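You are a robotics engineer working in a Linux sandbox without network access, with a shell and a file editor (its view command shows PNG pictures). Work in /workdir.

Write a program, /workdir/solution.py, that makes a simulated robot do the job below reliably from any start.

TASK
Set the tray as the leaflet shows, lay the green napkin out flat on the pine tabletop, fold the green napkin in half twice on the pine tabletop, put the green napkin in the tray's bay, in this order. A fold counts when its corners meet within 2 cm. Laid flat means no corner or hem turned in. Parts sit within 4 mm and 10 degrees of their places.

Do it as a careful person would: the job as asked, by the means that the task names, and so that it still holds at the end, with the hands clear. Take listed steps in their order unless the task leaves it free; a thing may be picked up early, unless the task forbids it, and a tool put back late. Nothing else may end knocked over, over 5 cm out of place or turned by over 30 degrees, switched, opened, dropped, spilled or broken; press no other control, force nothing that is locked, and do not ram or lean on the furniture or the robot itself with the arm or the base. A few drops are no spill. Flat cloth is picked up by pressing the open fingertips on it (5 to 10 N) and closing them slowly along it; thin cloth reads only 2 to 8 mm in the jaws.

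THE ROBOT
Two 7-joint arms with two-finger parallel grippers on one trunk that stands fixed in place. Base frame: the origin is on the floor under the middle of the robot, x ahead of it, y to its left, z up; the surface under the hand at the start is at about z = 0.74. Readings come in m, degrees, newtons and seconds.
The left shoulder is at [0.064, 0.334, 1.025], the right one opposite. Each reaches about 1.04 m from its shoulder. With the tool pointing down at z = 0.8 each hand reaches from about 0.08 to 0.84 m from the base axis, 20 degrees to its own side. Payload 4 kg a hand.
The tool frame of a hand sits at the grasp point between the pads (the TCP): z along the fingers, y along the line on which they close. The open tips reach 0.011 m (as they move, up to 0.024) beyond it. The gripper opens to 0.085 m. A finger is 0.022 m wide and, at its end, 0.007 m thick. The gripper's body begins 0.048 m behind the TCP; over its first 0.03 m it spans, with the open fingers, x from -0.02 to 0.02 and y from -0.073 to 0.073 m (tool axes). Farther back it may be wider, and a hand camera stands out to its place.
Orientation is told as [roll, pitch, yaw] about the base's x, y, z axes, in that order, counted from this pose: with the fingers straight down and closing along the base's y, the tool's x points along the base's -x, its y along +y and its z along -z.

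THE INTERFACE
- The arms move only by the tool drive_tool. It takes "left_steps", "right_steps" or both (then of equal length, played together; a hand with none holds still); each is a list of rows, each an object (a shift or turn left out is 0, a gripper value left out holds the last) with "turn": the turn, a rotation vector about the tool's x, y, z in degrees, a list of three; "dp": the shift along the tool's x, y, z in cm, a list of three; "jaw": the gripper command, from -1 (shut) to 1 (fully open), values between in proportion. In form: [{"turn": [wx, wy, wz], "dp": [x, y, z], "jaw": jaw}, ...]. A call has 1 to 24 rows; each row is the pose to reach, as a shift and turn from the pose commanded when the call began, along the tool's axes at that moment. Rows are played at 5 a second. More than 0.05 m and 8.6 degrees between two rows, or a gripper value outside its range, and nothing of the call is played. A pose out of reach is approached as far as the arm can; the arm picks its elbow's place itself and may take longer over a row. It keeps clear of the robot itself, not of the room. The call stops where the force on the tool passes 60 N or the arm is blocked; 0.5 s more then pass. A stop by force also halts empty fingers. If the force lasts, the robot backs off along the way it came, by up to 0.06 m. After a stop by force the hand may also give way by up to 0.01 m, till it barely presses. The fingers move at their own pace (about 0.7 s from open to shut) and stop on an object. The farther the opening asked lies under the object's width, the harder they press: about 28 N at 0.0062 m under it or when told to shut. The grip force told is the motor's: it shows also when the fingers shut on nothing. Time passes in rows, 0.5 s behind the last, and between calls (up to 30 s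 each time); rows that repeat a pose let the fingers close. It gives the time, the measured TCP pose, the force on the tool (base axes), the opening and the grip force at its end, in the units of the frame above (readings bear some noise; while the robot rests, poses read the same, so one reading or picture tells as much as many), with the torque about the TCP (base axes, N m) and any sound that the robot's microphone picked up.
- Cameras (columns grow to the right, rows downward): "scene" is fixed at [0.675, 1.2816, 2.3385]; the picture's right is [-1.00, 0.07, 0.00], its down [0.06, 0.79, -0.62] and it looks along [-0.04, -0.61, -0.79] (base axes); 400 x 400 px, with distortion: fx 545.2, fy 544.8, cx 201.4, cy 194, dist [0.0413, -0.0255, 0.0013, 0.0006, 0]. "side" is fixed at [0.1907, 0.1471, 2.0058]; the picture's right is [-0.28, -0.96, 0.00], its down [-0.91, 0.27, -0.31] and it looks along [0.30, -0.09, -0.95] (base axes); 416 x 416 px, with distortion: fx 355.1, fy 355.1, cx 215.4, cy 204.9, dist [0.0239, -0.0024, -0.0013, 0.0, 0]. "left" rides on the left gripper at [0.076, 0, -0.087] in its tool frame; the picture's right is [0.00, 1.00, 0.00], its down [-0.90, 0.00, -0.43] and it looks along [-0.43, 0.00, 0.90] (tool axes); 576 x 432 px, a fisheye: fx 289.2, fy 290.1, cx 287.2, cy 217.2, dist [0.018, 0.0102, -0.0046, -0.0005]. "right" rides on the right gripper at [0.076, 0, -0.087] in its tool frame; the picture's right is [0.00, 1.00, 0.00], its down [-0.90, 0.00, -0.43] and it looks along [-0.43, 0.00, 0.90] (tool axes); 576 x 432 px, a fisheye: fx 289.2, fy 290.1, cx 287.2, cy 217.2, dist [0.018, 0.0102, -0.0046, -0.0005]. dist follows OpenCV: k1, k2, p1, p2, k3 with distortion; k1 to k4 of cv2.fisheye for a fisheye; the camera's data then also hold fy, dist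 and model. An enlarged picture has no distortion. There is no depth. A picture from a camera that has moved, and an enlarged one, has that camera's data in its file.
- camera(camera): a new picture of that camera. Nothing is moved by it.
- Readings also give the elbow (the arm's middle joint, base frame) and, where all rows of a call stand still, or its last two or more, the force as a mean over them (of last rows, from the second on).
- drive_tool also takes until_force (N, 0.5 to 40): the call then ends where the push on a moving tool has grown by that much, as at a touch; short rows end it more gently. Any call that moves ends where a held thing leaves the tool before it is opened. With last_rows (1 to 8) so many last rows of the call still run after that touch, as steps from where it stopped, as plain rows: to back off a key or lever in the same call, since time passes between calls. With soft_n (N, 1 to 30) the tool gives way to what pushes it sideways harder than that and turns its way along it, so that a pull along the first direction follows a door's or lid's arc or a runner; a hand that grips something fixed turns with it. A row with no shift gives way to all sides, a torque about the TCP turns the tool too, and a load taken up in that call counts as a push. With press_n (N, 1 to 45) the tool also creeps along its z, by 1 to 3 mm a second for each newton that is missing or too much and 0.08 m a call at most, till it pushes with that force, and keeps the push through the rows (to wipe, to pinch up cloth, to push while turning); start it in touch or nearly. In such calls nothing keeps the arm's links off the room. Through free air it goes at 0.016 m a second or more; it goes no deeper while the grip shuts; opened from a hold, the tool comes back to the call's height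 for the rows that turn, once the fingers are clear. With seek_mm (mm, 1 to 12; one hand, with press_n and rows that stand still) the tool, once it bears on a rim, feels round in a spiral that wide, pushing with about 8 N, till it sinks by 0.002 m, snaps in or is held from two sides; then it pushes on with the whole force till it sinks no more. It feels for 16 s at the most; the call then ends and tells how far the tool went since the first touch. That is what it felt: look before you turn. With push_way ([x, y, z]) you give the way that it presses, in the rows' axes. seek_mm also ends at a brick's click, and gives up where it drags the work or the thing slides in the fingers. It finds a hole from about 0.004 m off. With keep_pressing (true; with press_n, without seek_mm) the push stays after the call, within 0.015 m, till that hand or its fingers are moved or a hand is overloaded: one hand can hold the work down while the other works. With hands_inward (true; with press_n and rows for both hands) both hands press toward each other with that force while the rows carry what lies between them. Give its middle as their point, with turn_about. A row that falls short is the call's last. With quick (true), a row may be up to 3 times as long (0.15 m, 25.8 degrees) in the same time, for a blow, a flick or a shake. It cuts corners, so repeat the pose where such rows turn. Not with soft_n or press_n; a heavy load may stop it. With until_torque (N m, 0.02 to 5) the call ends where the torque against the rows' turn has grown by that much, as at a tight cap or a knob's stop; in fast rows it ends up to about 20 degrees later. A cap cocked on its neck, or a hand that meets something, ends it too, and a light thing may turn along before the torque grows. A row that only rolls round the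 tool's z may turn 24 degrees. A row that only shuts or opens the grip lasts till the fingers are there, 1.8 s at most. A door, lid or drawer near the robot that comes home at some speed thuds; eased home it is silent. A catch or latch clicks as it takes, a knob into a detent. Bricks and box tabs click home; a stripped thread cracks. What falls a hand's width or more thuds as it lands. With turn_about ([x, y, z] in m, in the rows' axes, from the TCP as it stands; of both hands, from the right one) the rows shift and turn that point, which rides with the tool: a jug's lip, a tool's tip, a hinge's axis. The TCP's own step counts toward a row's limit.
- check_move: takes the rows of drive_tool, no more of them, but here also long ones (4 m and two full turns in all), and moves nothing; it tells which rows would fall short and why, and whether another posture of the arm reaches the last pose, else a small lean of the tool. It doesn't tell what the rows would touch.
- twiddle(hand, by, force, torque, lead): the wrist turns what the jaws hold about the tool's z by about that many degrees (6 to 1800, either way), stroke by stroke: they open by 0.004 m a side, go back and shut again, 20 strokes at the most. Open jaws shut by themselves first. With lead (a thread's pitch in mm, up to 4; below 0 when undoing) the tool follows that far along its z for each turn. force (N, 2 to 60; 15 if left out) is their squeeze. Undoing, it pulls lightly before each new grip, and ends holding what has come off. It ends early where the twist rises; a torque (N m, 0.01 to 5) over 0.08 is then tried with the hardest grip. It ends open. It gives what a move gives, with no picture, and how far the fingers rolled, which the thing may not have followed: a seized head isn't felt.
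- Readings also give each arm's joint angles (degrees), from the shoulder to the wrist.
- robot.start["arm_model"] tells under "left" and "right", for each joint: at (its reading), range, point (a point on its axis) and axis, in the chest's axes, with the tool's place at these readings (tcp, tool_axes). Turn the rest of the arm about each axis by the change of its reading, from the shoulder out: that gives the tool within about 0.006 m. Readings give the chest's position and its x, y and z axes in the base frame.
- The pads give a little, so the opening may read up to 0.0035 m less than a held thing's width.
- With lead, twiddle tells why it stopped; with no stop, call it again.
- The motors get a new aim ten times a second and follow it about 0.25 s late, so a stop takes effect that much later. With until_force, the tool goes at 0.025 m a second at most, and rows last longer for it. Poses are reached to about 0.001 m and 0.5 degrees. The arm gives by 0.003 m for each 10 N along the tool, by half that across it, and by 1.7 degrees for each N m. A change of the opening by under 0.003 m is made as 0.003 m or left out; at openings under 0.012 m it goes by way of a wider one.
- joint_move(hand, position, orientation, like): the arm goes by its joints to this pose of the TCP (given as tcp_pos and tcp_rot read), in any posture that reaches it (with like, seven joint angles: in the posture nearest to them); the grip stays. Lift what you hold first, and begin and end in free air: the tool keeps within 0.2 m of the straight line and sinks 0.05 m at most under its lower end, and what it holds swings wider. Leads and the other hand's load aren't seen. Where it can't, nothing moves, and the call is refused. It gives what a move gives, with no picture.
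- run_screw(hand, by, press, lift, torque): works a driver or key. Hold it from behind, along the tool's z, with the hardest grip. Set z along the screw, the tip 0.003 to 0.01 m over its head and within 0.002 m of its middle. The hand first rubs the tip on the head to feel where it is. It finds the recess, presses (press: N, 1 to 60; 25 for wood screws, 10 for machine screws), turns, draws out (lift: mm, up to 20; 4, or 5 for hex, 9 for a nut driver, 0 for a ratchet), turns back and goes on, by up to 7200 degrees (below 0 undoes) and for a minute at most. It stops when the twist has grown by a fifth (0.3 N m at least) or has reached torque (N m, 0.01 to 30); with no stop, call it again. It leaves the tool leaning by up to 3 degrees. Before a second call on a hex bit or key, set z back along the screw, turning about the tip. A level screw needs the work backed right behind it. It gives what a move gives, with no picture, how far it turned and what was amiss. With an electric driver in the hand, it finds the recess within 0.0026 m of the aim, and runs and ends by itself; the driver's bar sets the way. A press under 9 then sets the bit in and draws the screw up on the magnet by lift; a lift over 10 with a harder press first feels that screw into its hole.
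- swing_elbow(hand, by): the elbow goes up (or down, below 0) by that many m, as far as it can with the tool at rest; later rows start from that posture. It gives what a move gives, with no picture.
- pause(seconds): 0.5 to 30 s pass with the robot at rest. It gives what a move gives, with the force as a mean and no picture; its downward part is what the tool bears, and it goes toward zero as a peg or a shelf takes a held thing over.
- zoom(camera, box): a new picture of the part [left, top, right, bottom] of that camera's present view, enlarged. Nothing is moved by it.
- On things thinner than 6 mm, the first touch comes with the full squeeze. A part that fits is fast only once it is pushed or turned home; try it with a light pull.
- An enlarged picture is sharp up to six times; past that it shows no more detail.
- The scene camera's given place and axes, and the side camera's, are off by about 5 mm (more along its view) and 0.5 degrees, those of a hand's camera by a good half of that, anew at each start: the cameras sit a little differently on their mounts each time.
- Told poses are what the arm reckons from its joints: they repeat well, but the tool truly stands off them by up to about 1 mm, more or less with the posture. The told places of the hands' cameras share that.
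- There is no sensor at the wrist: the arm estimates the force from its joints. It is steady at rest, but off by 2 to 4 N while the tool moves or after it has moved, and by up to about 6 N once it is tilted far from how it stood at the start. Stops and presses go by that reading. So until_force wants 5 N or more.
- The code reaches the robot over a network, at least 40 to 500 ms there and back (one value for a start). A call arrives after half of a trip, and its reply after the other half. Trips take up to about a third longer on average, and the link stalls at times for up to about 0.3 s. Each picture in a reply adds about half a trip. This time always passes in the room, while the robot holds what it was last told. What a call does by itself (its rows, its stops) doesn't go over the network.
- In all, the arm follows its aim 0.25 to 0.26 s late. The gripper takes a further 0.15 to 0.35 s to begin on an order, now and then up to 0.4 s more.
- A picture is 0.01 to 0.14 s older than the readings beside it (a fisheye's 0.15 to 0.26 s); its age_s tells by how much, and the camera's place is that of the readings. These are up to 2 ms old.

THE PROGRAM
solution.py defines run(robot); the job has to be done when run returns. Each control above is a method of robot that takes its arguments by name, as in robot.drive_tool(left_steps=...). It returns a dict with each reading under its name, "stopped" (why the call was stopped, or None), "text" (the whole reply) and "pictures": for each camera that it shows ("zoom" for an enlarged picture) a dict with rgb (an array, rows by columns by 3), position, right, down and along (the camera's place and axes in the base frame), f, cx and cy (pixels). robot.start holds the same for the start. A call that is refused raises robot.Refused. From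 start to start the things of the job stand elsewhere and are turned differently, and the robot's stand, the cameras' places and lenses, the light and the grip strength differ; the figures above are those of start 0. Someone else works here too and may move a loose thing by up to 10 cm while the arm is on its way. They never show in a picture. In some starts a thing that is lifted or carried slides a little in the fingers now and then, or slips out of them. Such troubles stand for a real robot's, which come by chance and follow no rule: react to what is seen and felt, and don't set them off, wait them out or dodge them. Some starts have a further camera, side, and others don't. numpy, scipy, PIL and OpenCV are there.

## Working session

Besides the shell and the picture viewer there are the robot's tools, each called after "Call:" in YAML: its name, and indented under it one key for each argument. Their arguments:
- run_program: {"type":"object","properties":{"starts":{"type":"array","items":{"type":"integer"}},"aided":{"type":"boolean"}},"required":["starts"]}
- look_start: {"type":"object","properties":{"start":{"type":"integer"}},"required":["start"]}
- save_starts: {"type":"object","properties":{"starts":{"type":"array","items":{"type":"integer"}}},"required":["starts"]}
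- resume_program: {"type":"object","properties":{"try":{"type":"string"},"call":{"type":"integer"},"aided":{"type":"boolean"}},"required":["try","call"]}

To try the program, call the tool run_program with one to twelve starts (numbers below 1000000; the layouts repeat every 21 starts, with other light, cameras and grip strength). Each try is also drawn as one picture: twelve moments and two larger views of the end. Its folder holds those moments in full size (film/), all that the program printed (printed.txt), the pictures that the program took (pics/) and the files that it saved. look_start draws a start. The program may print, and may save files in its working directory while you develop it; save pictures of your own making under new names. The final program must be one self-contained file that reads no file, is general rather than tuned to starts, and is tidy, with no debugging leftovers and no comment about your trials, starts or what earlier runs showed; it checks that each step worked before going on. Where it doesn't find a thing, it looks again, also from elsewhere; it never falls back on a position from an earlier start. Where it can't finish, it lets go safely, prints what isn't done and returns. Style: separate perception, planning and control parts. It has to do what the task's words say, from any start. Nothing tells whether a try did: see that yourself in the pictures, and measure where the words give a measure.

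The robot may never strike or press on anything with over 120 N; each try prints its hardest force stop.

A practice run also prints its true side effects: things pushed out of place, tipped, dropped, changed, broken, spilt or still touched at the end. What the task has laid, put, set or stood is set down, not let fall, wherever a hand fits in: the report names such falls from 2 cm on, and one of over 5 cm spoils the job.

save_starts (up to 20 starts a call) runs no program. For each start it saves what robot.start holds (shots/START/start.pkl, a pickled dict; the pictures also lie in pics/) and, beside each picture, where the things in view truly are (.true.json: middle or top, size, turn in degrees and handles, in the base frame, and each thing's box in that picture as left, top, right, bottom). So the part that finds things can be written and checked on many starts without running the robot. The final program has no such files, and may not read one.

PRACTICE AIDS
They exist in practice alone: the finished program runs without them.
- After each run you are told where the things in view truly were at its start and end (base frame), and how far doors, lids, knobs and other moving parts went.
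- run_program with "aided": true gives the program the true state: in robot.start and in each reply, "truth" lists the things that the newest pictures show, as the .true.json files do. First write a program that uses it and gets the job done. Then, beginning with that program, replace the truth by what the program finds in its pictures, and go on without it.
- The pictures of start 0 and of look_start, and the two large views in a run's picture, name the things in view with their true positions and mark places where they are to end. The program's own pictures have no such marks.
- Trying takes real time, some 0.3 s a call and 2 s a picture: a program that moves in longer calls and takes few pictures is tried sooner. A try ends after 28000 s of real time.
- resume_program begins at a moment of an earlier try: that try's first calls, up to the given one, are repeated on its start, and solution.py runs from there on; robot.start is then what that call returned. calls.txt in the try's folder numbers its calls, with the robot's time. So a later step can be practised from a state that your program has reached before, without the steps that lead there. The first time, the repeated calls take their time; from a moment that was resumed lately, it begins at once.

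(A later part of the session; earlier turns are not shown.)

```bash
cd /workdir; cat src/p3_parts.py src/p4_napkin.py src/q1_poses.py
```

```text
def shape_of(kind):
    if kind is CARD:
        return box((0.0013, CARD.radius + 0.0007), [0, CARD.height + 0.0007])
    return np.vstack([ring(radius, z) for radius, z in kind.profile])


def part_contours(picture, part, hidden):
    """The edges of a part's tint, leaving out what lies under a height over its foot."""
    image = np.clip(picture.tinged(part.kind.tint), -0.7, 1.3)
    if part.kind in (CUP, SALT, PEPPER):
        image += (1.3 - image) * picture.glare
    outline = silhouette(picture, image, part.points(shape_of(part.kind)), 0.0012)
    shown = (outline.points - part.foot) @ part.axes[:, 2] > hidden - 0.0005
    return [replace(outline, points=outline.points[shown], across=outline.across[shown])]


def fit_part(picture, part, freedom, reach, hidden=0.0):
    """A part's place near a guess; freedom is as for fit_body."""
    origin, axes, support = fit_body(
        lambda *place: part_contours(picture, Part(part.kind, *place), hidden), part.foot, part.axes, np.array(freedom),
        np.r_[np.geomspace(reach, 0.002, 4), 0.0015], tolerance=0.0012)
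    return Part(part.kind, origin, axes, support)


def fit_standing(picture, part, reach):
    """The same for a part on the table, where a candle's side takes the table's tint and the card's foot is in its block."""
    hidden = {CANDLE: 0.045, CARD: 0.010}.get(part.kind, 0.0)
    return fit_part(picture, part, [0.02, 0.02, 0, 0, 0, 15 * (part.kind is CARD)], reach, hidden)


def pumpkin_turn(picture, part, expected=None):
    """The yaw at which a pumpkin's grooves best match the notches in its outline and the creases on its top."""
    bearings = np.arange(360.0)

    def round_about(image, radii, heights):
        return picture.sample(image, part.foot + np.array([unit(bearings) * r + z * UP for r, z in zip(radii, heights)])).mean(0)

    def ripple(wave):
        return direction(wave - ndimage.gaussian_filter1d(wave, 10, mode='wrap') + 1e-9)

    lit = np.clip((picture.shade - np.median(picture.sample(picture.shade, part.foot + ring(0.012, 0.032))) + 0.9) / 0.5, 0, 1)
    body = ripple(round_about(np.float32(np.clip(picture.tinged(part.kind.tint), 0, 1) * lit), np.linspace(0.016, 0.021, 11), [0.018] * 11))
    if part.kind is WHITE_PUMPKIN:
        body = (body + ripple(round_about(picture.shade, np.linspace(0.011, 0.0155, 10), np.linspace(0.0333, 0.0303, 10)))) / 2
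    grooves = ripple(np.exp(-(wrap(bearings[:, None] - part.kind.grooves) / 5) ** 2).sum(1))
    match = np.array([-body @ np.roll(grooves, turn) for turn in range(360)])
    return wrap(np.argmax(match if expected is None else match + 0.06 * (abs(wrap(bearings - expected)) < 12)))


def shaker_brightness(picture, part):
    """How much brighter a shaker's filling is than the table round it."""
    around = unit(np.r_[0:360:6])
    shown = around[around @ direction(picture.position - part.foot) > -0.05]
    filling = part.foot + np.array([shown * 0.0152 + z * UP for z in (0.040, 0.042, 0.044)])
    return np.median(picture.sample(picture.shade, filling)) - np.median(picture.sample(picture.shade, part.foot + around * 0.04))


def facing(picture, point):
    """Axes whose z points from a point to the camera."""
    return Rot.align_vectors([picture.position - point], [UP])[0].as_matrix()


def pumpkin_lie(picture, kind, middle):
    """The pumpkin with that middle as it stands or lies: its grooves run along the meridians of its axis."""
    cell, radius = 0.0004, 0.018
    flat = grid((-0.016, 0.016), (-0.016, 0.016), cell)
    view = facing(picture, middle)
    normals = np.dstack([flat / radius, np.sqrt(np.clip(1 - (norm(flat) / radius) ** 2, 0, 1))]) @ view.T
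    shade, inside = picture.sample(picture.shade, middle + radius * normals), norm(flat) < 0.0145
    slopes = np.dstack(np.gradient(ndimage.gaussian_laplace(shade, 1.5)))[inside] @ view.T[:2]
    across = direction(np.cross(normals[inside], np.cross(slopes, normals[inside])) + 1e-12)
    choices = [yaw_axes(yaw, tilt) for tilt in np.r_[0:91:5] for yaw in np.r_[0:360:8]]
    poles = np.array(choices)[:, :, 2].T
    askew = (across @ poles) ** 2 / (1.001 - (normals[inside] @ poles) ** 2)
    axes = choices[np.argmin(np.minimum(norm(slopes), np.percentile(norm(slopes), 80)) @ np.minimum(askew, 0.5))]
    return Part(kind, middle - axes[:, 2] * kind.height / 2, axes)


def top_signs(picture, part):
    """Over 1 where a part's top shows as supposed: a cup's deep red mouth, a shaker's cap, a wick or a stem."""
    kind = part.kind
    aside = direction(np.cross(part.axes[:, 2], part.middle - picture.position))

    def round_top(image, radius):
        return np.median(picture.sample(image, part.points(ring(radius, kind.height - 0.001))))

    def across_top(image, low, high, half):
        axis = part.points(np.linspace(kind.height + low, kind.height + high, 12)[:, None] * UP)
        return picture.sample(image, axis[:, None] + np.linspace(-half, half, 41)[:, None] * aside).mean(0)

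    if kind is CUP:
        return (round_top(picture.tint[..., 0], 0.012) - round_top(picture.tint[..., 0], 0.021)) / 0.25
    if kind in (SALT, PEPPER):
        return across_top(picture.likeness(kind.tint), -0.010, -0.002, 0.013).mean() / 0.25
    if kind is CANDLE:
        colours = across_top(np.dstack([picture.tint, picture.shade]), 0.002, 0.006, 0.005)
        return np.sqrt(max(0, np.sum((colours[5:-5] - colours[10:]) * (colours[5:-5] - colours[:-10]), axis=1).max())) / 0.045
    patch = part.points(kind.height * UP) + grid((-0.004, 0.0041), (-0.004, 0.0041), 0.0005) @ facing(picture, part.middle).T[:2]
    paler, least = (picture.shade, 0.6) if kind is WHITE_PUMPKIN else (picture.tint[..., 0], 0.18)
    return (round_top(paler, 0.011) - ndimage.gaussian_filter(picture.sample(paler, patch), 2).min()) / least


def stands(picture, part):
    """Whether what has the outline of an upright part is one. A pumpkin looks round however it lies, and an empty
    well can look like a shaker's cap."""
    if part.kind.grooves and pumpkin_lie(picture, part.kind, part.middle).toppled:
        return False
    return part.kind in (CUP, CANDLE, CARD) or top_signs(picture, part) > 1


def laid(part, yaw, tilt):
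    """A part about the same middle, with its top toward a bearing."""
    axes = yaw_axes(yaw, tilt)
    return replace(part, foot=part.middle - axes[:, 2] * part.kind.height / 2, axes=axes)


def ways_to_lie(part):
    """How a toppled part may lie, the likeliest first. From above, a cup's ends and sides look much alike, and so do
    a pumpkin's ends."""
    turns = (180, 90, -90) if part.kind is CUP else (180,) if part.kind.grooves else ()
    return [part] + [laid(part, part.yaw + turn, max(part.tilt, 180 - part.tilt)) for turn in turns]


def matches(picture, tint, centre, half, turns, template):
    """The points and turns at which a template fits patches of a tint within a level square, with their scores.
    The template scores by means over masks, which it makes from the offsets along and across its turn."""
    cell, reach = 0.002, 0.048
    cells = Frame(*centre[:2], 0).point(grid((-half - reach, half + reach), (-half - reach, half + reach), cell), centre[2])
    view, seen = picture.sample(picture.likeness(tint), cells), picture.sees(cells)
    offsets = grid((-reach, reach + cell / 2), (-reach, reach + cell / 2), cell)

    def mean(mask):
        return cv2.filter2D(view * seen, -1, np.float32(mask / mask.sum()))

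    scores = [template(mean, *np.moveaxis(Frame(0, 0, turn).local(offsets), -1, 0)) for turn in turns]
    score, best = np.max(scores, axis=0) * seen * (abs(cells - centre)[..., :2].max(-1) < half), np.argmax(scores, axis=0)
    peaks = zip(*np.nonzero((score == ndimage.maximum_filter(score, 15)) & (score > 0.25)))
    return [(cells[peak], turns[best[peak]], score[peak]) for peak in peaks]


def edge_on_template(mean, x, y):
    line, short = abs(x) < 0.0016, abs(y) < 0.027
    flanks = [mean(short & (abs(x - side) < 0.0016)) for side in (-0.006, 0.006)]
    return mean(line & short) - mean(line & (abs(y) > 0.033) & (abs(y) < 0.043)) - np.minimum(*flanks)


def disc_template(radius):
    return lambda mean, x, y: mean(np.hypot(x, y) < radius) - mean(abs(np.hypot(x, y) - radius - 0.006) < 0.004)


def oblong_template(half_length, half_width):
    def template(mean, x, y):
        outside = np.maximum(abs(x) - half_length, abs(y) - half_width)
        return mean(outside < 0) - mean(abs(outside - 0.004) < 0.003)
    return template


def spot_parts(picture, kind, centre, half):
    """Parts of a kind that a picture shows standing within a level square, the surest first."""
    if kind is CARD:
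        top, turns, template = CARD.height, np.r_[-90:90:6], edge_on_template
    else:
        top, turns, template = max(kind.profile)[1], [0], disc_template(max(kind.profile)[0])
    found = []
    for point, turn, _ in matches(picture, kind.tint, centre + top * UP, half, turns, template):
        part = fit_standing(picture, Part(kind, point - top * UP, yaw_axes(turn)), 0.008)
        in_view = picture.sees(part.points(shape_of(kind))).mean()
        if kind is CANDLE and top_signs(picture, replace(part, kind=WHITE_PUMPKIN, foot=part.foot + 0.03 * UP)) > 1:
            continue
        if part.support * in_view > (0.8 if kind is CARD else 0.63) and stands(picture, part):
            found.append(replace(part, support=part.support * in_view))
    return sorted(found, key=lambda part: -part.support)


def spot_toppled(picture, kind, centre, half, tray):
    """Parts of a kind that lie on their side on the table or in the tray, the surest first."""
    length, tint, slews = (JAR_HEIGHT, JAR_TINT, np.r_[-16:17:4]) if kind in (SALT, PEPPER) else (kind.height, kind.tint, [0])
    turns, template = ([0], disc_template(kind.radius)) if kind.grooves else (np.r_[0:180:6], oblong_template(length / 2, kind.radius))
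    found = []
    for level in (TABLE_Z, BAY_Z, TRAY_TOP):
        for point, turn, score in matches(picture, tint, np.r_[centre[:2], level + kind.radius], half, turns, template):
            floor = floor_at(tray.local(point), kind)
            if score < 0.5 or level != (TRAY_TOP if floor == SEAT_Z else floor):
                continue
            if kind.grooves:
                lies = ways_to_lie(pumpkin_lie(picture, kind, point))
            else:
                lies = [Part(kind, point - unit(yaw) * length / 2, yaw_axes(yaw, 90)) for yaw in turn + np.r_[slews, np.add(slews, 180)]]
            signs = [top_signs(picture, lie) for lie in lies]
            part = lies[int(signs[0] < 1) if lies[0].tilt < 72 else np.argmax(signs)]
            if part.toppled and (kind is CUP or kind.grooves or max(signs) > 0.8):
                found.append(replace(part, support=score))
    return sorted(found, key=lambda part: -part.support)


def spot_all(picture, centre, half):
    """All parts that stand within a square on the table. Kinds that others can be taken for come first."""
    found = []
    for kind in (CUP, ORANGE_PUMPKIN, SALT, CANDLE, WHITE_PUMPKIN, CARD):
        for part in spot_parts(picture, kind, np.r_[centre[:2], CARD_FOOT if kind is CARD else TABLE_Z], half):
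            if apart(part, found):
                found.append(replace(part, kind=PEPPER) if kind is SALT and shaker_brightness(picture, part) < -0.35 else part)
    return found


def spot_in_tray(picture, kind, centre, half, tray):
    """Parts of a kind that stand on the tray, in its bay or in one of its seats."""
    found = []
    for level in (SEAT_Z, TRAY_TOP, BAY_Z):
        for part in spot_parts(picture, kind, np.r_[centre[:2], level], half):
            if floor_at(tray.local(part.foot), kind) == level and apart(part, found):
                found.append(part)
    return found


def apart(part, others):
    return all(norm((part.middle - other.middle)[:2]) > 0.025 for other in others)


def floor_at(spot, kind):
    """The height of what a part of a kind stands on, at a spot given in the tray's axes."""
    if (abs(spot) > TRAY_HALF + 0.005).any():
        return TABLE_Z
    if (abs(spot - BAY_CENTRE) < BAY_HALF).all():
        return BAY_Z
    seats = [(*SLOT, CARD.radius + 0.002)] if kind is CARD else WELLS
    return SEAT_Z if any(norm(spot - (x, y)) < radius - kind.radius + 0.003 for x, y, radius in seats) else TRAY_TOP


def fit_held(picture, part):
    """A part's place in the fingers near a guess. Its height is kept unless its size shows that it has slid down."""
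    turning = [0, 1.5, 4] if part.kind is CARD else [0, 0, 0]
    fits = [fit_part(picture, replace(part, foot=part.foot - slide * UP), [0.002, 0.002, 0.01, *turning], 0.004)
            for slide in (0, 0.007, 0.014, 0.021)]
    fitted = max(fits, key=lambda fit: fit.support + 3 * fit.foot[2])
    if fitted.foot[2] > part.foot[2] - 0.003:
        fitted = fit_part(picture, part, [0.002, 0.002, 0, *turning], 0.004)
    return replace(fitted, axes=yaw_axes(fitted.yaw))


def fit_seated(picture, place, tray):
    """The part that shows in a seat, and whether it sits there as it should. The card has some play in its slot."""
    goal, fits = place.part(tray), []
    for lean in (0, -5, 5) if goal.kind is CARD else (0,):
        guess = replace(goal, axes=yaw_axes(goal.yaw, lean))
        part = fit_part(picture, guess, [0.005, 0.005, 0, 0, 0, 5 * (goal.kind is CARD)], 0.004, place.rim - place.floor)
        if part.kind.grooves:
            part = replace(part, axes=yaw_axes(pumpkin_turn(picture, part, goal.yaw)))
        part = replace(part, support=part.support * stands(picture, part))
        shows = part.support > (0.75 if goal.kind in (CARD, CUP) else 0.5)
        fits.append((part, shows and norm(part.foot - goal.foot) < 0.0035 and abs(wrap(part.yaw - goal.yaw)) < 7))
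    return max(fits, key=lambda fit: (fit[1], fit[0].support))


@dataclass(frozen=True, eq=False)
class Sheet:
    """The napkin as it lies: a rectangle and the points seen on its outline."""
    frame: Frame
    half: np.ndarray
    outline: np.ndarray

    @property
    def middle(self):
        return self.frame.point((0, 0), TABLE_Z)

    def corner(self, ahead, left):
        """A corner, where the last stretches of its two sides meet."""
        inward = self.half - self.frame.local(self.outline) * [ahead, left]
        ends = [inward[(abs(inward[:, k] - 0.006) < 0.021) & (abs(inward[:, 1 - k] - 0.04) < 0.03), k] for k in (0, 1)]
        return self.frame.point((self.half - [np.percentile(end, 20) if len(end) > 20 else 0 for end in ends]) * [ahead, left], TABLE_Z)

    def ragged(self):
        """How far the outline strays from the rectangle, as it does at a corner or hem that is turned in."""
        return abs((abs(self.frame.local(self.outline)) - self.half).max(1)).max()

    def is_flat(self, size):
        """Whether it has its full size and all its corners."""
        tips = [norm(self.outline - self.corner(*signs)[:2]).min() for signs in product((-1, 1), repeat=2)]
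        return abs(2 * self.half - size).max() < 0.024 and self.ragged() < 0.028 and max(tips) < 0.014

    def mismatch(self, size):
        """About how far the corners of a fold along x are apart. Its longer layer exceeds the size by half of that."""
        return norm(np.maximum(2 * self.half - size, 0) * [2, 1])


def napkin_cover(picture, cells, cell, near_edge):
    """Which cells the napkin covers and which are in view. Its green checks tell it from everything else, and its
    cream ones from the tabletop round it. Overexposed pine looks green and is left out; so is what is grey, dark or
    glaring beyond the table's edge."""
    def nearby(values, mask):
        return cv2.blur(values * mask, (81, 81)) / (cv2.blur(np.float32(mask), (81, 81)) + 1e-3)

    def closed(mask, width):
        return cv2.morphologyEx(np.uint8(mask), cv2.MORPH_CLOSE, cv2.getStructuringElement(cv2.MORPH_ELLIPSE, (width, width)))

    seen = picture.sees(cells)
    tint, shade, glare, pale = (picture.sample(image, cells) for image in (picture.tint, picture.shade, picture.glare, picture.tinged(CREAM_TINT)))
    green = tint @ GREENNESS * seen * (picture.sample(picture.headroom, cells) > 0.1)
    checks = ndimage.binary_opening((green > 0.12) & (tint[..., 0] < -0.1) & (tint[..., 1] > -0.15), iterations=2)
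    close_by = ndimage.distance_transform_edt(~checks) * cell < 1.6 * CHECK_SIDE
    on_table = seen & (cells[..., 0] > near_edge + 0.004)
    cream = on_table & (pale > 0.55 * nearby(pale, on_table & checks) + 0.45 * nearby(np.clip(pale, 0, 0.8), on_table & ~close_by))
    clothlike = (tint[..., 1] > -0.19) & (shade > nearby(shade, checks & on_table) - 0.35) & (glare < 0.3)
    cover = ndimage.binary_opening(close_by & (cream | ((green > 0.06) & (on_table | clothlike))), iterations=2)
    cover = ndimage.binary_propagation(checks & cover, mask=closed(cover, 7))
    patches, count = ndimage.label(closed(cover, 33))
    sizes = np.bincount(patches[checks], minlength=count + 1)
    return ndimage.binary_fill_holes((patches == sizes.argmax()) & (patches > 0)), seen


def find_napkin(picture, centre, half, near_edge):
    """The napkin, or as much of it as lies within a level square; or None."""
    cell = 0.001
    cells = Frame(*centre[:2], 0).point(grid((-half, half), (-half, half), cell), centre[2])
    cover, seen = napkin_cover(picture, cells, cell, near_edge)
    if cover.sum() * cell ** 2 < 0.004:
        return None
    rim = cover & ~ndimage.binary_erosion(cover)
    outline = cells[rim & ndimage.binary_erosion(seen, iterations=5)][:, :2]
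    if len(outline) < 100:
        return None

    def sides(turn):
        """For each side of a rectangle so turned, its distance from the centre and how many points lie on it."""
        reaches = (outline - centre[:2]) @ unit(turn + np.r_[0:360:90])[:, :2].T
        bins = np.arange(-1.5 * half, 1.5 * half, cell)
        counts = ndimage.gaussian_filter1d(np.array([np.histogram(reach, bins)[0] for reach in reaches.T], float), 2)
        counts *= bins[1:] > reaches.max(0)[:, None] - 0.04
        return bins[counts.argmax(1)] + cell, counts.max(1)

    turn = max(np.r_[-45:45:1.5], key=lambda turn: sides(turn)[1].sum())
    turn = max(turn + np.r_[-1.5:1.6:0.25], key=lambda turn: sides(turn)[1].sum())
    reach = sides(turn)[0]
    frame = Frame(*Frame(*centre[:2], turn).point((reach[:2] - reach[2:]) / 2, 0)[:2], turn)
    return Sheet(frame, (reach[:2] + reach[2:]) / 2, outline)


# ======================================================================================================
# Planning
# ======================================================================================================
# A pose is [x, y, z, heading, lean x, lean y]: the TCP, the direction of the camera's side of the hand, and
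# how far the wrist leans from upright toward +x and +y.

def pose(point, heading=0.0, lean=(0.0, 0.0)):
    return np.r_[point, heading, lean[:2]].astype(float)


REST = {'left': pose([0.46, 0.38, 1.05]), 'right': pose([0.46, -0.30, 1.05])}


def shifted(q, offset):
    return q + np.r_[offset, 0, 0, 0]


def tool_axes(q):
    lean = Rot.from_rotvec([-q[5], q[4], 0], degrees=True)
    return (lean * Rot.from_euler('z', q[3], degrees=True)).as_matrix() * [1, -1, -1]


def pose_of(point, axes, near_heading):
    back = -axes[:, 2]
    lean = unit(bearing(back)) * np.degrees(np.arctan2(norm(back[:2]), back[2]))
    heading = bearing(Rot.from_rotvec([lean[1], -lean[0], 0], degrees=True).apply(axes[:, 0]))
    return pose(point, near_heading + wrap(heading - near_heading), lean)


def tips_at(point, heading, lean=(0.0, 0.0), gap=0.0, inset=0.0):
    """The pose that has the point between the fingers, inset behind their tips."""
    q = pose(point, heading, lean)
    return shifted(q, -tool_axes(q)[:, 2] * (tip_length(gap) - inset))


def posture(hand, q):
    """Joint angles for a pose with the elbow straight up, and the wrist's distance from the shoulder."""
    axes = tool_axes(q)
    wrist = q[:3] - HAND_LENGTH * axes[:, 2] - SHOULDER[hand]
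    span = norm(wrist)
    d = np.clip(span, 0.15, UPPER_ARM + FOREARM - 1e-4)
    azimuth = bearing(wrist)
    rise = np.arccos((UPPER_ARM ** 2 + d ** 2 - FOREARM ** 2) / (2 * UPPER_ARM * d))
    shoulder = np.degrees(np.arctan2(norm(wrist[:2]), wrist[2]) - rise)
    elbow = np.degrees(np.arccos((d ** 2 - UPPER_ARM ** 2 - FOREARM ** 2) / (2 * UPPER_ARM * FOREARM)))
    forearm = Rot.from_euler('ZY', [azimuth, shoulder + elbow], degrees=True).as_matrix()
    relative = forearm.T @ axes
    swivel, bend = bearing(relative[:, 2]), np.degrees(np.arccos(np.clip(relative[2, 2], -1, 1)))
    if abs(swivel) > 90:
        swivel, bend = wrap(swivel + 180), -bend
    roll = bearing((Rot.from_euler('ZY', [swivel, bend], degrees=True).as_matrix().T @ relative)[:, 0])
    plain_roll = azimuth - q[3]
    roll = plain_roll + wrap(roll + 180 - plain_roll)
    side = 1 if hand == 'left' else -1
    return np.array([-side * azimuth, shoulder, 0, elbow, side * swivel, bend, side * roll]), span


def arm_strain(hand, q):
    """0 for a comfortable pose; 1 and more for one that the arm should not be sent to."""
    joints, span = posture(hand, q)
    return max(0, (span - 0.66) / 0.058, (0.33 - span) / 0.06, (abs(joints[5]) - 95) / 17, (28 - joints[5]) / 16,
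               (abs(joints[6]) - 110) / 45)


def elbow_of(hand, q):
    """Where the elbow is when it stands straight up."""
    joints = posture(hand, q)[0]
    return SHOULDER[hand] + UPPER_ARM * Rot.from_euler('ZY', [joints[0] * (-1 if hand == 'left' else 1), joints[1]], degrees=True).apply(UP)


def smooth_paths(starts, goals, step, hold):
    """Rows that take the hands together through their way points, starting and ending gently."""
    ways = {hand: np.vstack([starts[hand], goal]) for hand, goal in goals.items()}
    legs = [np.diff(way, axis=0) for way in ways.values()]
    lengths = np.max([np.maximum(norm(leg[:, :3]) / step, norm(leg[:, 3:]) / 8) for leg in legs], axis=0)
    knots = np.r_[0, np.cumsum(lengths + 1e-6)]
    count = int(np.ceil(knots[-1]))
    speed = np.r_[0.5, np.ones(count), 0.5] if count > 2 else np.ones(count)
    stations = np.r_[np.cumsum(speed) / speed.sum(), np.ones(hold)] * knots[-1]
    return {hand: np.array([np.interp(stations, knots, column) for column in way.T]).T for hand, way in ways.items()}


def in_open_view(local):
    """Whether points, given in a hand camera's axes, show in its picture clear of the open fingers."""
    flat = local[..., :2]
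    u, v = np.moveaxis(flat / (norm(flat)[..., None] + 1e-9) * np.arctan2(norm(flat), local[..., 2])[..., None], -1, 0)
    return (np.hypot(u, v) < 0.95) & (v > -0.70) & ((v < 0.10) | ((abs(u) < 0.27) & (v < 0.52)))


def view_pose(hand, points, height, heading, clearance=None):
    """A reachable pose whose camera, that high over the points, sees them from as nearly above as it can."""
    points = np.atleast_2d(points)
    middle = points.mean(0)
    home = bearing(SHOULDER[hand] - middle)
    best, least = None, np.inf
    for back in (0, 0.03, 0.06, 0.10, 0.15, 0.20, 0.26):
        eye = middle + back * unit(home) + height * UP
        for pitch in (0, -12, -24):
            for lean in (0, 10, 20, 30, 40, -15):
                q = pose(eye, heading, pitch * unit(heading) + lean * unit(home))
                axes = tool_axes(q)
                q[:3] -= axes @ CAMERA_SEAT
                local = (points - eye) @ axes @ CAMERA_AXES
                off_centre = norm(local.mean(0)[:2] / local.mean(0)[2] - [0, -0.2])
                cost = 20 * (1 - in_open_view(local).mean()) + 6 * back / height + 2 * off_centre + norm(q[4:]) / 100
                if cost >= least:
                    continue
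                strain = arm_strain(hand, q)
                if strain < 1 and cost + strain / 2 < least and (clearance is None or clearance(q) > 0.02):
                    best, least = q, cost + strain / 2
    return best
```

```bash
cd /workdir; cat src/q2_grasps.py src/q3_folds.py src/r1_arms.py
```

```text
def hand_points(gap):
    """Points on the outside of the hand, its camera and the wrist, in the hand's own axes."""
    wrist = [ring(radius, -back, 12) for back, radius in ((0.10, 0.05), (0.14, 0.055), (0.19, 0.065), (0.25, 0.05), (0.31, 0.06))]
    return np.vstack(hand_pieces(gap) + wrist + [CAMERA_SEAT + box((0.023, 0.022), [-0.03, 0.015])])


@dataclass(frozen=True)
class Solid:
    """An upright box with rounded corners. Without sides it is a cylinder, with a taper a wedge."""
    frame: Frame
    half: tuple
    radius: float
    top: float
    taper: float = 0.0

    def beside(self, points):
        """How far points lie to the side of it."""
        outside = abs(self.frame.local(points)) - self.half
        outside[..., 0] = (outside[..., 0] + self.taper * (points[..., 2] - TABLE_Z)) / np.hypot(1, self.taper)
        return norm(np.maximum(outside, 0)) + np.minimum(outside.max(-1), 0) - self.radius

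    def distance(self, points):
        flat, above = self.beside(points), points[..., 2] - self.top
        return np.hypot(np.maximum(flat, 0), np.maximum(above, 0)) + np.minimum(np.maximum(flat, above), 0)


def tray_solids(tray):
    """The tray's floor, the block that holds the seats, and the three walls of the bay."""
    def slab(low, high, top=TRAY_TOP):
        return Solid(Frame(*tray.point(np.add(low, high) / 2, 0)[:2], tray.yaw), np.subtract(high, low) / 2, 0, top)

    (x, y), (near, right), (far, left) = TRAY_HALF, BAY_CENTRE - BAY_HALF, BAY_CENTRE + BAY_HALF
    return [slab((-x, -y), (x, y), BAY_Z), slab((far, -y), (x, y)), slab((-x, -y), (near, y)), slab((-x, -y), (x, right)), slab((-x, left), (x, y))]


def hull_of(kind):
    """Points round the foot and the top of a part."""
    if kind is CARD:
        return np.array([(0, y, z) for y in np.linspace(-1, 1, 7) * CARD.radius for z in (0, CARD.height)])
    return np.vstack([ring(kind.radius, z, 12) for z in (0, kind.height)] + [np.zeros(3)])


def solid_of(part):
    top = part.points(shape_of(part.kind))[:, 2].max()
    if part.kind is CARD:
        return Solid(Frame(*part.foot[:2], part.yaw), (0.001, CARD.radius), 0, top)
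    return Solid(Frame(*part.middle[:2], part.yaw), (part.toppled * part.kind.height / 3, 0), part.kind.radius, top)


def leaflet_solid(corner):
    middle = Frame(*corner.point(LEAFLET_HALF, 0)[:2], corner.yaw)
    return Solid(middle, LEAFLET_HALF, 0, TABLE_Z + LEAFLET_HEIGHT, LEAFLET_HALF[0] / LEAFLET_HEIGHT)


def wall_beyond(right_edge):
    return Solid(Frame(0, right_edge - WALL_GAP - 1, 0), (2, 1), 0, 2)


def clearance(hand, q, outline, solids):
    """How far a hand and its elbow keep from the solids. The arm swings its elbow to the right as the hand turns left."""
    elbow = elbow_of(hand, q)
    elbow[1] -= ELBOW_ROOM + 0.0008 * max(0, q[3] - bearing(elbow - SHOULDER[hand]))
    points = np.vstack([q[:3] + outline @ tool_axes(q).T, elbow])
    return min(points[:, 2].min() - TABLE_Z + 0.008, *(solid.distance(points).min() for solid in solids))


def route(hand, start, goal, outline, solids):
    """Way points for a hand that keep it clear of the solids, by as small a detour as will do."""
    def cost(way):
        poses = np.vstack([np.linspace(a, b, 7)[1:] for a, b in zip([start] + way, way)])
        crowding = sum(max(0, 0.02 - clearance(hand, q, outline, solids)) for q in poses) / len(way)
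        strain = max(arm_strain(hand, q) for q in poses)
        return 20 * crowding + norm(np.diff([start] + way, axis=0)[:, :3]).sum() + 10 * max(0, strain - 1)

    detours = [np.array([-back, 0, rise]) for back in (0, 0.05, 0.10, 0.16) for rise in (0, 0.05, 0.10)][1:]
    if cost([goal]) < norm((goal - start)[:3]) + 0.02:
        return [goal]
    return min([[goal]] + [[shifted((start + goal) / 2, detour), goal] for detour in detours]
               + [[shifted(start, detour), shifted(goal, detour), goal] for detour in detours], key=cost)


def low_route(start, goal, outline, held, solids, edges):
    """Way points that carry a held part round or just over the solids and away from the table's near and right edges,
    so that it has not far to fall. Under it there is always room to slide down a little in the fingers."""
    length = norm((goal - start)[:2])
    share = np.linspace(0, 1, 4 + int(length / 0.012))[:, None]
    straight, aside = start + share * (goal - start), np.r_[unit(bearing(goal - start) + 90), 0, 0, 0]
    turned = np.array([tool_axes(q).T for q in straight])
    sag = (HEADROOM - 0.008) * UP
    offsets = np.concatenate([outline @ turned, held.points(hull_of(held.kind)) @ turned - sag], axis=1)
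    low, tall = ([solid for solid in solids if (solid.top > TABLE_Z + 0.15) == high] for high in (False, True))
    ways = []
    for bow, twist in product(np.linspace(-0.12, 0.12, 9), np.linspace(-0.05, 0.05, 5)):
        way = straight + aside * min(1, length / 0.2) * (bow * np.sin(np.pi * share) + twist * np.sin(2 * np.pi * share))
        points = way[:, None, :3] + offsets
        floor = np.max([np.where(solid.beside(points) < 0.011, solid.top, TABLE_Z) for solid in low], axis=0)
        heights = (floor - offsets[..., 2]).max(1) + 0.008
        heights = np.minimum(np.maximum.accumulate(heights), np.maximum.accumulate(heights[::-1])[::-1])
        steps = np.r_[0, norm(np.diff(way[:, :2], axis=0))]
        way[:, 2] = (ndimage.maximum_filter1d(heights, 3) - abs(steps.cumsum()[:, None] - steps.cumsum())).max(1)
        feet = way[:, :3] + held.foot @ turned
        exposed = np.clip(1 - (feet[:, :2] - edges).min(1) / 0.1, 0, None)
        ways.append((steps @ (((feet[:, 2] - TABLE_Z) / 0.05) ** 2 + 0.3 + 4 * exposed), way))
    best, least = None, np.inf
    for cost, way in sorted(ways, key=lambda pair: pair[0]):
        if cost < least:
            cost += sum(40 * max(0, 0.012 - clearance('right', q, outline, tall)) + 10 * max(0, arm_strain('right', q) - 1) for q in way[::2])
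            if cost < least:
                best, least = way, cost
    return np.vstack([best, goal])


@dataclass(frozen=True)
class Grasp:
    """How the hand takes a part: the width between its pads, its heading at the pick, its pitch, its turn on the way,
    the play between the part and the open pads, how much nearer to the part's foot it grips than is usual for
    the kind, and by how much the width may be off."""
    width: float
    heading: float
    pitch: float
    turn: float = 0.0
    play: float = 0.011
    lower: float = 0.0
    leeway: float = 0.004

    @property
    def open_gap(self):
        return max(self.width + self.play, 0.02)

    @property
    def loose_gap(self):
        return max(self.width + 0.006, 0.013)

    def pose(self, part):
        return tips_at(part.points((part.kind.grip - self.lower) * UP), self.heading, self.pitch * unit(self.heading), self.width,
                       inset=0.007 if part.toppled else 0.011)


def stance_cost(q, outline, solids):
    """How awkward a pose is for taking or setting down a part; infinite where the arm or the neighbours forbid it."""
    strain = max(arm_strain('right', shifted(q, rise * UP)) for rise in (0, CARRY_RISE))
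    if strain >= 1:
        return np.inf
    room = clearance('right', q, outline, solids)
    return np.inf if room < 0.002 else strain ** 2 + 4 * max(0, 1 - room / 0.012) ** 2


def plan_grasp(part, goal, solids):
    """The least awkward grasp that serves both to pick a part up and to set it down at its goal, or None.
    A card may be taken by its edges or by its faces."""
    ways = [(2 * part.kind.radius, np.r_[-150:181:10])]
    if part.kind is CARD:
        ways = [(2 * CARD.radius, part.yaw + np.r_[-180, 0, 180]), (0.002, part.yaw + np.r_[-90, 90])]
    turn = wrap(goal.yaw - part.yaw)
    turns = [turn, turn - 360 * np.sign(turn)] if part.kind is CARD or part.kind.grooves else [None]
    best, least = None, np.inf
    for pitch, (width, headings) in product((0, -10, -20, 10, -28, 20, -35, -42, 30, 38, -50, -57), ways):
        cost = (pitch / 25) ** 2 * (2 if pitch > 0 else 1)
        if cost >= least:
            continue
        grasps = [Grasp(width, heading, pitch) for heading in headings]
        pick_outline, place_outline = hand_points(grasps[0].open_gap), hand_points(grasps[0].loose_gap)
        picks = np.array([stance_cost(grasp.pose(part), pick_outline, solids) for grasp in grasps])
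        for turn in turns:
            ends = headings + (turn or 0)
            places = np.array([stance_cost(Grasp(width, heading, pitch).pose(goal), place_outline, solids) for heading in ends])
            total = cost + picks[:, None] + places + (abs(ends - headings[:, None]) + abs(ends - goal.yaw)) / 200
            if turn is not None:
                total = np.where(np.eye(len(headings)), total, np.inf)
            i, j = argmax(-total)
            if total[i, j] < least:
                best, least = replace(grasps[i], turn=ends[j] - headings[i]), total[i, j]
    return best


def plan_fetch(part, solids):
    """The least awkward grasp with which a round part can be taken as it stands or lies, or None. A toppled one
    is taken by its sides or else by its ends."""
    kind, width = part.kind, 2 * part.kind.radius
    middle = part.toppled * (kind.grip - kind.height / 2)
    ways = [(0.0, Grasp(width, heading, 0, lower=middle, leeway=0.008)) for heading in np.r_[-150:181:15]]
    if part.toppled and not kind.grooves:
        ways = [(abs(slew) / 15 + 20 * abs(shift), Grasp(width, part.yaw + turn + slew, 0, lower=middle + shift))
                for turn, slew, shift in product((-180, 0, 180), (0, -15, 15), np.r_[0, -0.3, 0.3] * kind.height)]
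        ways += [(0.5, Grasp(kind.height, part.yaw + turn, 0, play=0.013, lower=middle, leeway=0.008)) for turn in (-270, -90, 90, 270)]
    best, least = None, np.inf
    for pitch, (cost, grasp) in product((0, -12, 12, -24, 24, -36, 36), ways):
        grasp, cost = replace(grasp, pitch=pitch), cost + abs(pitch) / 30 + abs(grasp.heading) / 200
        if cost < least:
            cost += stance_cost(grasp.pose(part), hand_points(grasp.open_gap), solids)
            if cost < least:
                best, least = grasp, cost
    return best


def plan_stand(held, start, gap, tray, solids, lying=False):
    """The least awkward pose in which a hand that comes from a start has its part in the bay, and its cost. The part
    is upright there, or else lies crosswise, so that the hand can come at it from either end."""
    kind, outline, yaw = held.kind, hand_points(gap), in_room(held, start).yaw
    solids = solids + [Solid(Frame(*REST['left'][:2], 0), (0, 0), 0.1, 2)]
    best, least = None, np.inf
    for turn, x, y in product(sorted(np.r_[-180:181:20], key=abs), (0, -0.05, 0.05), (0, -0.05, 0.05)):
        part = Part(kind, tray.point(BAY_CENTRE + [x, y], BAY_Z + lying * (kind.radius - kind.height / 2)), np.eye(3))
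        q = pose_for(held, laid(part, yaw + turn, 90 * lying), start[3] + turn)
        cost = abs(turn) / 150 + max(0, q[3]) / 250 + 3 * norm((q - start)[:2]) + 4 * np.hypot(x, y)
        cost += lying * abs(wrap(yaw + turn - 90, 180)) / 30
        if cost < least:
            cost += stance_cost(q, outline, solids)
        if cost < least:
            cost += sum(10 * max(0, arm_strain('right', shifted(way, 0.04 * UP)) - 0.9) for way in np.linspace(start, q, 7))
            if cost < least:
                best, least = q, cost
    return best, least


def plan_righting(part, tray, solids):
    """The least awkward grasp across a toppled part with which the hand can stand it up in the bay, or None. The camera's
    side is toward the part's top, so that it ends uppermost."""
    best, least = None, np.inf
    for pitch, winding, slew, play in product((22, 30, 14, 36, 8), (0, -360, 360), (0, -12, 12), (0.02, 0.011)):
        grasp = Grasp(2 * part.kind.radius, part.yaw + winding + slew, pitch, play=play)
        aligned = laid(part, part.yaw + slew, part.tilt)
        cost = abs(slew) / 6 + 0.01 / play + stance_cost(grasp.pose(part), hand_points(grasp.open_gap), solids)
        if cost < least:
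            cost += plan_stand(in_hand(aligned, grasp.pose(part)), grasp.pose(part), grasp.loose_gap, tray, solids)[1]
            if cost < least:
                best, least = grasp, cost
    return best


def in_hand(part, q):
    """A part's place in the axes of a hand that holds it."""
    axes = tool_axes(q)
    return replace(part, foot=(part.foot - q[:3]) @ axes, axes=axes.T @ part.axes)


def in_room(held, q):
    axes = tool_axes(q)
    return replace(held, foot=q[:3] + axes @ held.foot, axes=axes @ held.axes)


def pose_for(held, goal, near_heading):
    """The pose that brings a held part to a goal."""
    axes = goal.axes @ held.axes.T
    return pose_of(goal.foot - axes @ held.foot, axes, near_heading)


# The napkin is moved about under pressing fingertips. To be lifted, its near hem is slid just over the table's
# edge, where the fingers take it by its faces; they then turn it upright and lay it over.

PAIR_GAP, SINGLE_GAP, HEM_GAP = 0.06, 0.075, 0.04
SIDE = {'left': 1, 'right': -1}
HEM_INSET = 0.02


def press_pose(point, heading, gap, lean=(0.0, 0.0)):
    """The pose that has the open fingertips just touching the napkin."""
    q = tips_at(np.r_[point[:2], NAPKIN_Z], heading, lean, gap)
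    return shifted(q, abs(tool_axes(q)[2]) @ [0.009, 0.005, 0] * UP)


def pair_poses(frame, spot, spacing, tilt, swing):
    """Both hands on the napkin, to the left and right of a spot on it. The right wrist leans toward its shoulder."""
    stances = {'left': (frame.yaw + 90, 5), 'right': (frame.yaw - 90 - swing, tilt)}
    return {hand: press_pose(frame.point(np.add(spot, (0, SIDE[hand] * spacing / 2)), 0), heading, PAIR_GAP, lean * unit(heading))
            for hand, (heading, lean) in stances.items()}


def plan_drag(frames, ahead, solids):
    """Poses in which both hands take the open napkin through some places, pressing as far apart as there is room for."""
    outline = hand_points(PAIR_GAP)
    best, least = None, np.inf
    for back, narrower, tilt, swing in product((0, 0.03, 0.06, 0.10), (0, 0.04, 0.08), (20, 27, 33), (0, 30)):
        cost = 6 * (back + narrower) + (tilt + swing) / 200
        if cost < least:
            way = [pair_poses(frame, (ahead - back, narrower / 2), 0.24 - narrower, tilt, swing) for frame in frames]
            strain = max(arm_strain(hand, shifted(q, rise * UP)) for pair in way for hand, q in pair.items() for rise in (0, 0.05))
            room = min(clearance('right', pair['right'], outline, solids) for pair in way)
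            cost += strain / 4 + 10 * max(0, strain - 0.9) + 200 * max(0, 0.008 - room)
            if cost < least:
                best, least = way, cost
    return best


def hem_grips(corners, near_edge, spacing=None):
    """Where the fingertips take the hem: one hand by each corner, or both by the left one, where the layers lie higher."""
    left = np.array([near_edge - 0.0025, corners['left'][1] - HEM_INSET, TABLE_Z])
    if spacing is None:
        return {'left': left, 'right': np.array([left[0], corners['right'][1] + HEM_INSET, TABLE_Z])}
    return {'left': left + 0.0005 * UP, 'right': left + [0, -spacing, 0.004]}


def taut_spacing(grips):
    """How far apart the hands hold the open napkin's hem: straight even if it lay in ripples, but not so taut that it slides."""
    return max(grips['left'][1] - grips['right'][1] + 0.002, OPEN[1] - 2 * HEM_INSET)


def hem_pose(hand, point, near_edge, turned=0.0, gap=0.0):
    """The pose that has the fingertips on the hem: across it as it lies (turned = 0), or holding it upright (1)."""
    side, slant = SIDE[hand], (56 if near_edge < 0.29 else 50)
    lying = np.r_[side * (90 - slant), 50 * unit(180 - side * slant)[:2]]
    angles = lying + turned * (np.array([side * 90, 0, side * 37]) - lying)
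    return tips_at(point, angles[0], angles[1:], gap)


def hem_approach(grips, near_edge):
    """Poses that bring the hands from above to just short of their grips, and last the poses at the grips."""
    wider = max(0, 0.21 - norm(grips['left'] - grips['right']))
    return [{hand: hem_pose(hand, grip + [-back, -aside * (hand == 'right'), rise], near_edge, gap=0.02) for hand, grip in grips.items()}
            for back, aside, rise in ((0.01, wider, 0.16), (0.02, 0, 0.05), (0.032, 0, 0), (0, 0, 0))]


def hem_poses(point, spacing, near_edge, turned=1.0, skew=0.0):
    """Both hands holding the hem, to the left and right of a point."""
    return {hand: hem_pose(hand, point + side * np.array([skew, spacing / 2, 0]), near_edge, turned) for hand, side in SIDE.items()}


def fold_arc(y, spacing, near_edge):
    """Poses that lift the hem until it is turned over and bring it most of the way to the far hem."""
    return [hem_poses(np.array([near_edge + ahead, y, NAPKIN_Z + rise]), spacing, near_edge, turned) for ahead, rise, turned in (
        (0, 0.025, 0), (0.01, 0.10, 0.4), (0.02, 0.19, 0.7), (0.04, 0.18, 0.85), (0.08, 0.13, 1), (0.15, 0.075, 1), (0.18, 0.045, 1))]


def mirrored(grip, held_corner, lower_corner):
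    """Where a point near a held corner belongs once the fold is made."""
    return lower_corner + (grip - held_corner) * [-1, 1, 0]


def first_landing(targets, y, spacing, near_edge):
    """Where the hands, whose middle is at y, let go of the first fold, given where their grips belong. The hem falls forward
    as it is released. If the napkin lies out of square, that is shared between an offset and a slant of the hem."""
    middle, skew = (targets['left'] + targets['right']) / 2, (targets['left'] - targets['right'])[0] / 2
    share = -0.38 * (middle[1] - y + skew)
    return hem_poses(np.r_[middle[:2] + [-0.021, share], TABLE_Z + 0.013], spacing, near_edge, skew=skew + share)


def second_landing(targets, _, spacing, near_edge):
    """The same for the second fold, where all corners lie by the left hand."""
    return hem_poses(np.r_[targets['left'][:2] + [-0.016, 0.0035 - spacing / 2], TABLE_Z + 0.017], spacing, near_edge)


def way_off_hem(q, sweep):
    """Poses that draw the open fingers off the hem. On the way they swing ahead from the wrist, to lay it over if it stays standing."""
    swung = q + [sweep, 0, 0, 0, -np.degrees(sweep / HAND_LENGTH), 0]
    return [shifted(at, -back * tool_axes(at)[:, 2]) for at, back in ((q, 0.008), (swung, 0.010), (swung, 0.036))]


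def straight_wrist(hand, point, heading):
    """The pose that has the fingertips at a point and the hand in line with the forearm."""
    home, lower = SHOULDER[hand] - point, FOREARM + HAND_LENGTH + tip_length(0)
    rise = np.arcsin(home[2] / norm(home)) + np.arccos((home @ home + lower ** 2 - UPPER_ARM ** 2) / (2 * norm(home) * lower))
    return tips_at(point, heading, (90 - np.degrees(rise)) * unit(bearing(home)))


def bay_way(y, spacing, near_edge, tray):
    """Poses that carry the folded napkin, hanging, over the far side of the bay, and poses that lay it down from there.
    The right wrist passes through straight as it rises; passing beside that, it would be wound half a turn."""
    def over_bay(ahead, rise):
        return hem_poses(tray.point(BAY_CENTRE + [ahead, 0.009], TABLE_Z + rise), spacing, near_edge)

    lift = [hem_poses(np.array([near_edge + ahead, y, TABLE_Z + rise]), spacing, near_edge, turned)
            for ahead, rise, turned in ((0, 0.028, 0), (0.04, 0.10, 0.4), (0.16, 0.21, 1))]
    lift[1]['right'] = straight_wrist('right', np.array([near_edge + 0.04, y - spacing / 2, TABLE_Z + 0.10]), lift[1]['right'][3])
    carry = [over_bay(0.015, 0.21), over_bay(0.098, 0.21), over_bay(0.098, 0.175)]
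    return lift + carry, [over_bay(0.098 - 0.156 * k, 0.165 - 0.141 * k ** 1.25) for k in np.linspace(0, 1, 9)]


# ======================================================================================================
# Control
# ======================================================================================================

class Arms:
    """Moves the hands through poses and takes pictures with their cameras."""

    def __init__(self, robot):
        self.robot = robot
        self.reading = robot.start
        self.heading = dict.fromkeys(HANDS, 0.0)
        self.camera = {hand: Camera(np.zeros(6)) for hand in HANDS}

    def call(self, control, **arguments):
        try:
            return getattr(self.robot, control)(**arguments)
        except self.robot.Refused as refusal:
            raise Trouble(f'{control} was refused: {refusal}') from None

    def pose(self, hand):
        axes = Rot.from_euler('xyz', self.reading[hand + '_tcp_rot'], degrees=True).as_matrix() * [-1, 1, -1]
        return pose_of(self.reading[hand + '_tcp_pos'], axes, self.heading[hand])

    def gap(self, hand):
        return self.reading[hand + '_finger_gap']

    def grips(self, hand):
        return self.reading[hand + '_grasp_force'] > 12

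    def stopped(self):
        return self.reading['stopped'] or ''

    def lost(self):
        return 'held thing' in self.stopped()

    def play(self, paths, gap=None, **options):
        """Plays rows of poses, in as many calls as they need, up to the first stop."""
        base = {hand: self.pose(hand) for hand in paths}
        jaw = {} if gap is None else {'jaw': float(np.clip(2 * gap / FULL_GAP - 1, -1, 1))}
        count = len(next(iter(paths.values())))
        for rows in np.array_split(np.arange(count), -(-count // 24)):
            steps = {}
            for hand, path in paths.items():
                back = tool_axes(base[hand]).T
                steps[hand + '_steps'] = [
                    dict(dp=(100 * back @ (path[row][:3] - base[hand][:3])).tolist(),
                         turn=Rot.from_matrix(back @ tool_axes(path[row])).as_rotvec(degrees=True).tolist(), **jaw)
                    for row in rows]
                self.heading[hand] = (base[hand][3] + path[rows[-1]][3]) / 2
                base[hand] = path[rows[-1]]
            self.reading = self.call('drive_tool', **steps, **options)
            for hand in paths:
                self.heading[hand] = self.pose(hand)[3]
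                if options:
                    base[hand] = self.pose(hand)
            if self.stopped() or any(norm((self.pose(hand) - base[hand])[:3]) > 0.02 for hand in paths):
                break

    def move(self, goals, gap=None, step=0.04, hold=0, **options):
        """Takes hands through poses: {hand: pose or poses}, or a list of such with one pose a hand. It ends early,
        without complaint, at a touch that the options ask for or, unless a gap is set, where a held thing is lost."""
        if isinstance(goals, list):
            goals = {hand: [goal[hand] for goal in goals] for hand in goals[0]}
        goals = {hand: np.atleast_2d(goal) for hand, goal in goals.items()}
        paths = smooth_paths({hand: self.pose(hand) for hand in goals}, goals, step, hold)
        for _ in range(4):
            self.play(paths, gap, **options)
            if gap is None or not self.lost():
                break
            done = np.argmin(sum(norm((path - self.pose(hand)) / [1, 1, 1, 300, 300, 300]) for hand, path in paths.items()))
            paths = {hand: path[done:] for hand, path in paths.items()}
        for hand, goal in goals.items():
            if norm((self.pose(hand) - goal[-1])[:3]) > 0.015 and not (options or self.lost()):
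                raise Trouble(f'the {hand} hand fell short of its goal: {self.stopped() or "out of reach"}')

    def shift(self, hands, offset, **options):
        self.move({hand: shifted(self.pose(hand), offset) for hand in hands}, **options)

    def wait(self, hands, rows, gap=None, **options):
        self.play({hand: [self.pose(hand)] * rows for hand in hands}, gap, **options)

    def shut(self, hands):
        for rows in (3, 1, 1, 1):
            self.wait(hands, rows, 0.0)
            if not self.stopped() and all(self.grips(hand) for hand in hands):
                return

    def reseat(self, hand, q):
        """Goes to a pose in free air by the joints, so that the elbow ends up and the wrist unwound; failing that, in a line."""
        turn = Rot.from_matrix(tool_axes(q) * [-1, 1, -1]).as_euler('xyz', degrees=True)
        try:
            self.reading = self.call('joint_move', hand=hand, position=q[:3].tolist(), orientation=turn.tolist(),
                                     like=posture(hand, q)[0].tolist())
            self.heading[hand] = q[3]
        except Trouble:
            self.move({hand: q}, hold=1)
            self.raise_elbow(hand)

    def raise_elbow(self, hand, tolerance=0.06):
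        if norm(self.reading[hand + '_elbow'] - elbow_of(hand, self.pose(hand))) > tolerance:
            self.reading = self.call('swing_elbow', hand=hand, by=0.2)

    def look(self, hand):
        return self._picture(hand, self.call('camera', camera=hand)['pictures'][hand])

    def zoom(self, hand, points):
        """An enlarged picture of the part of the hand camera's view that holds the points."""
        axes = tool_axes(self.pose(hand)) @ CAMERA_AXES
        view = self._picture(hand, {**self.robot.start['pictures'][hand], **dict(zip(('right', 'down', 'along'), axes.T))})
        pixels = view.project(np.reshape(points, (-1, 3)))
        half = np.clip(np.ptp(pixels, axis=0).max() / 2, 20, view.height / 2)
        middle = np.clip((pixels.min(0) + pixels.max(0)) / 2, half, [view.width - half, view.height - half])
        return self._picture(hand, self.call('zoom', camera=hand, box=np.r_[middle - half, middle + half].tolist())['pictures']['zoom'])

    def _picture(self, hand, data):
        return Picture(data, self.camera[hand], self.pose(hand)[:3], self.gap(hand))
```

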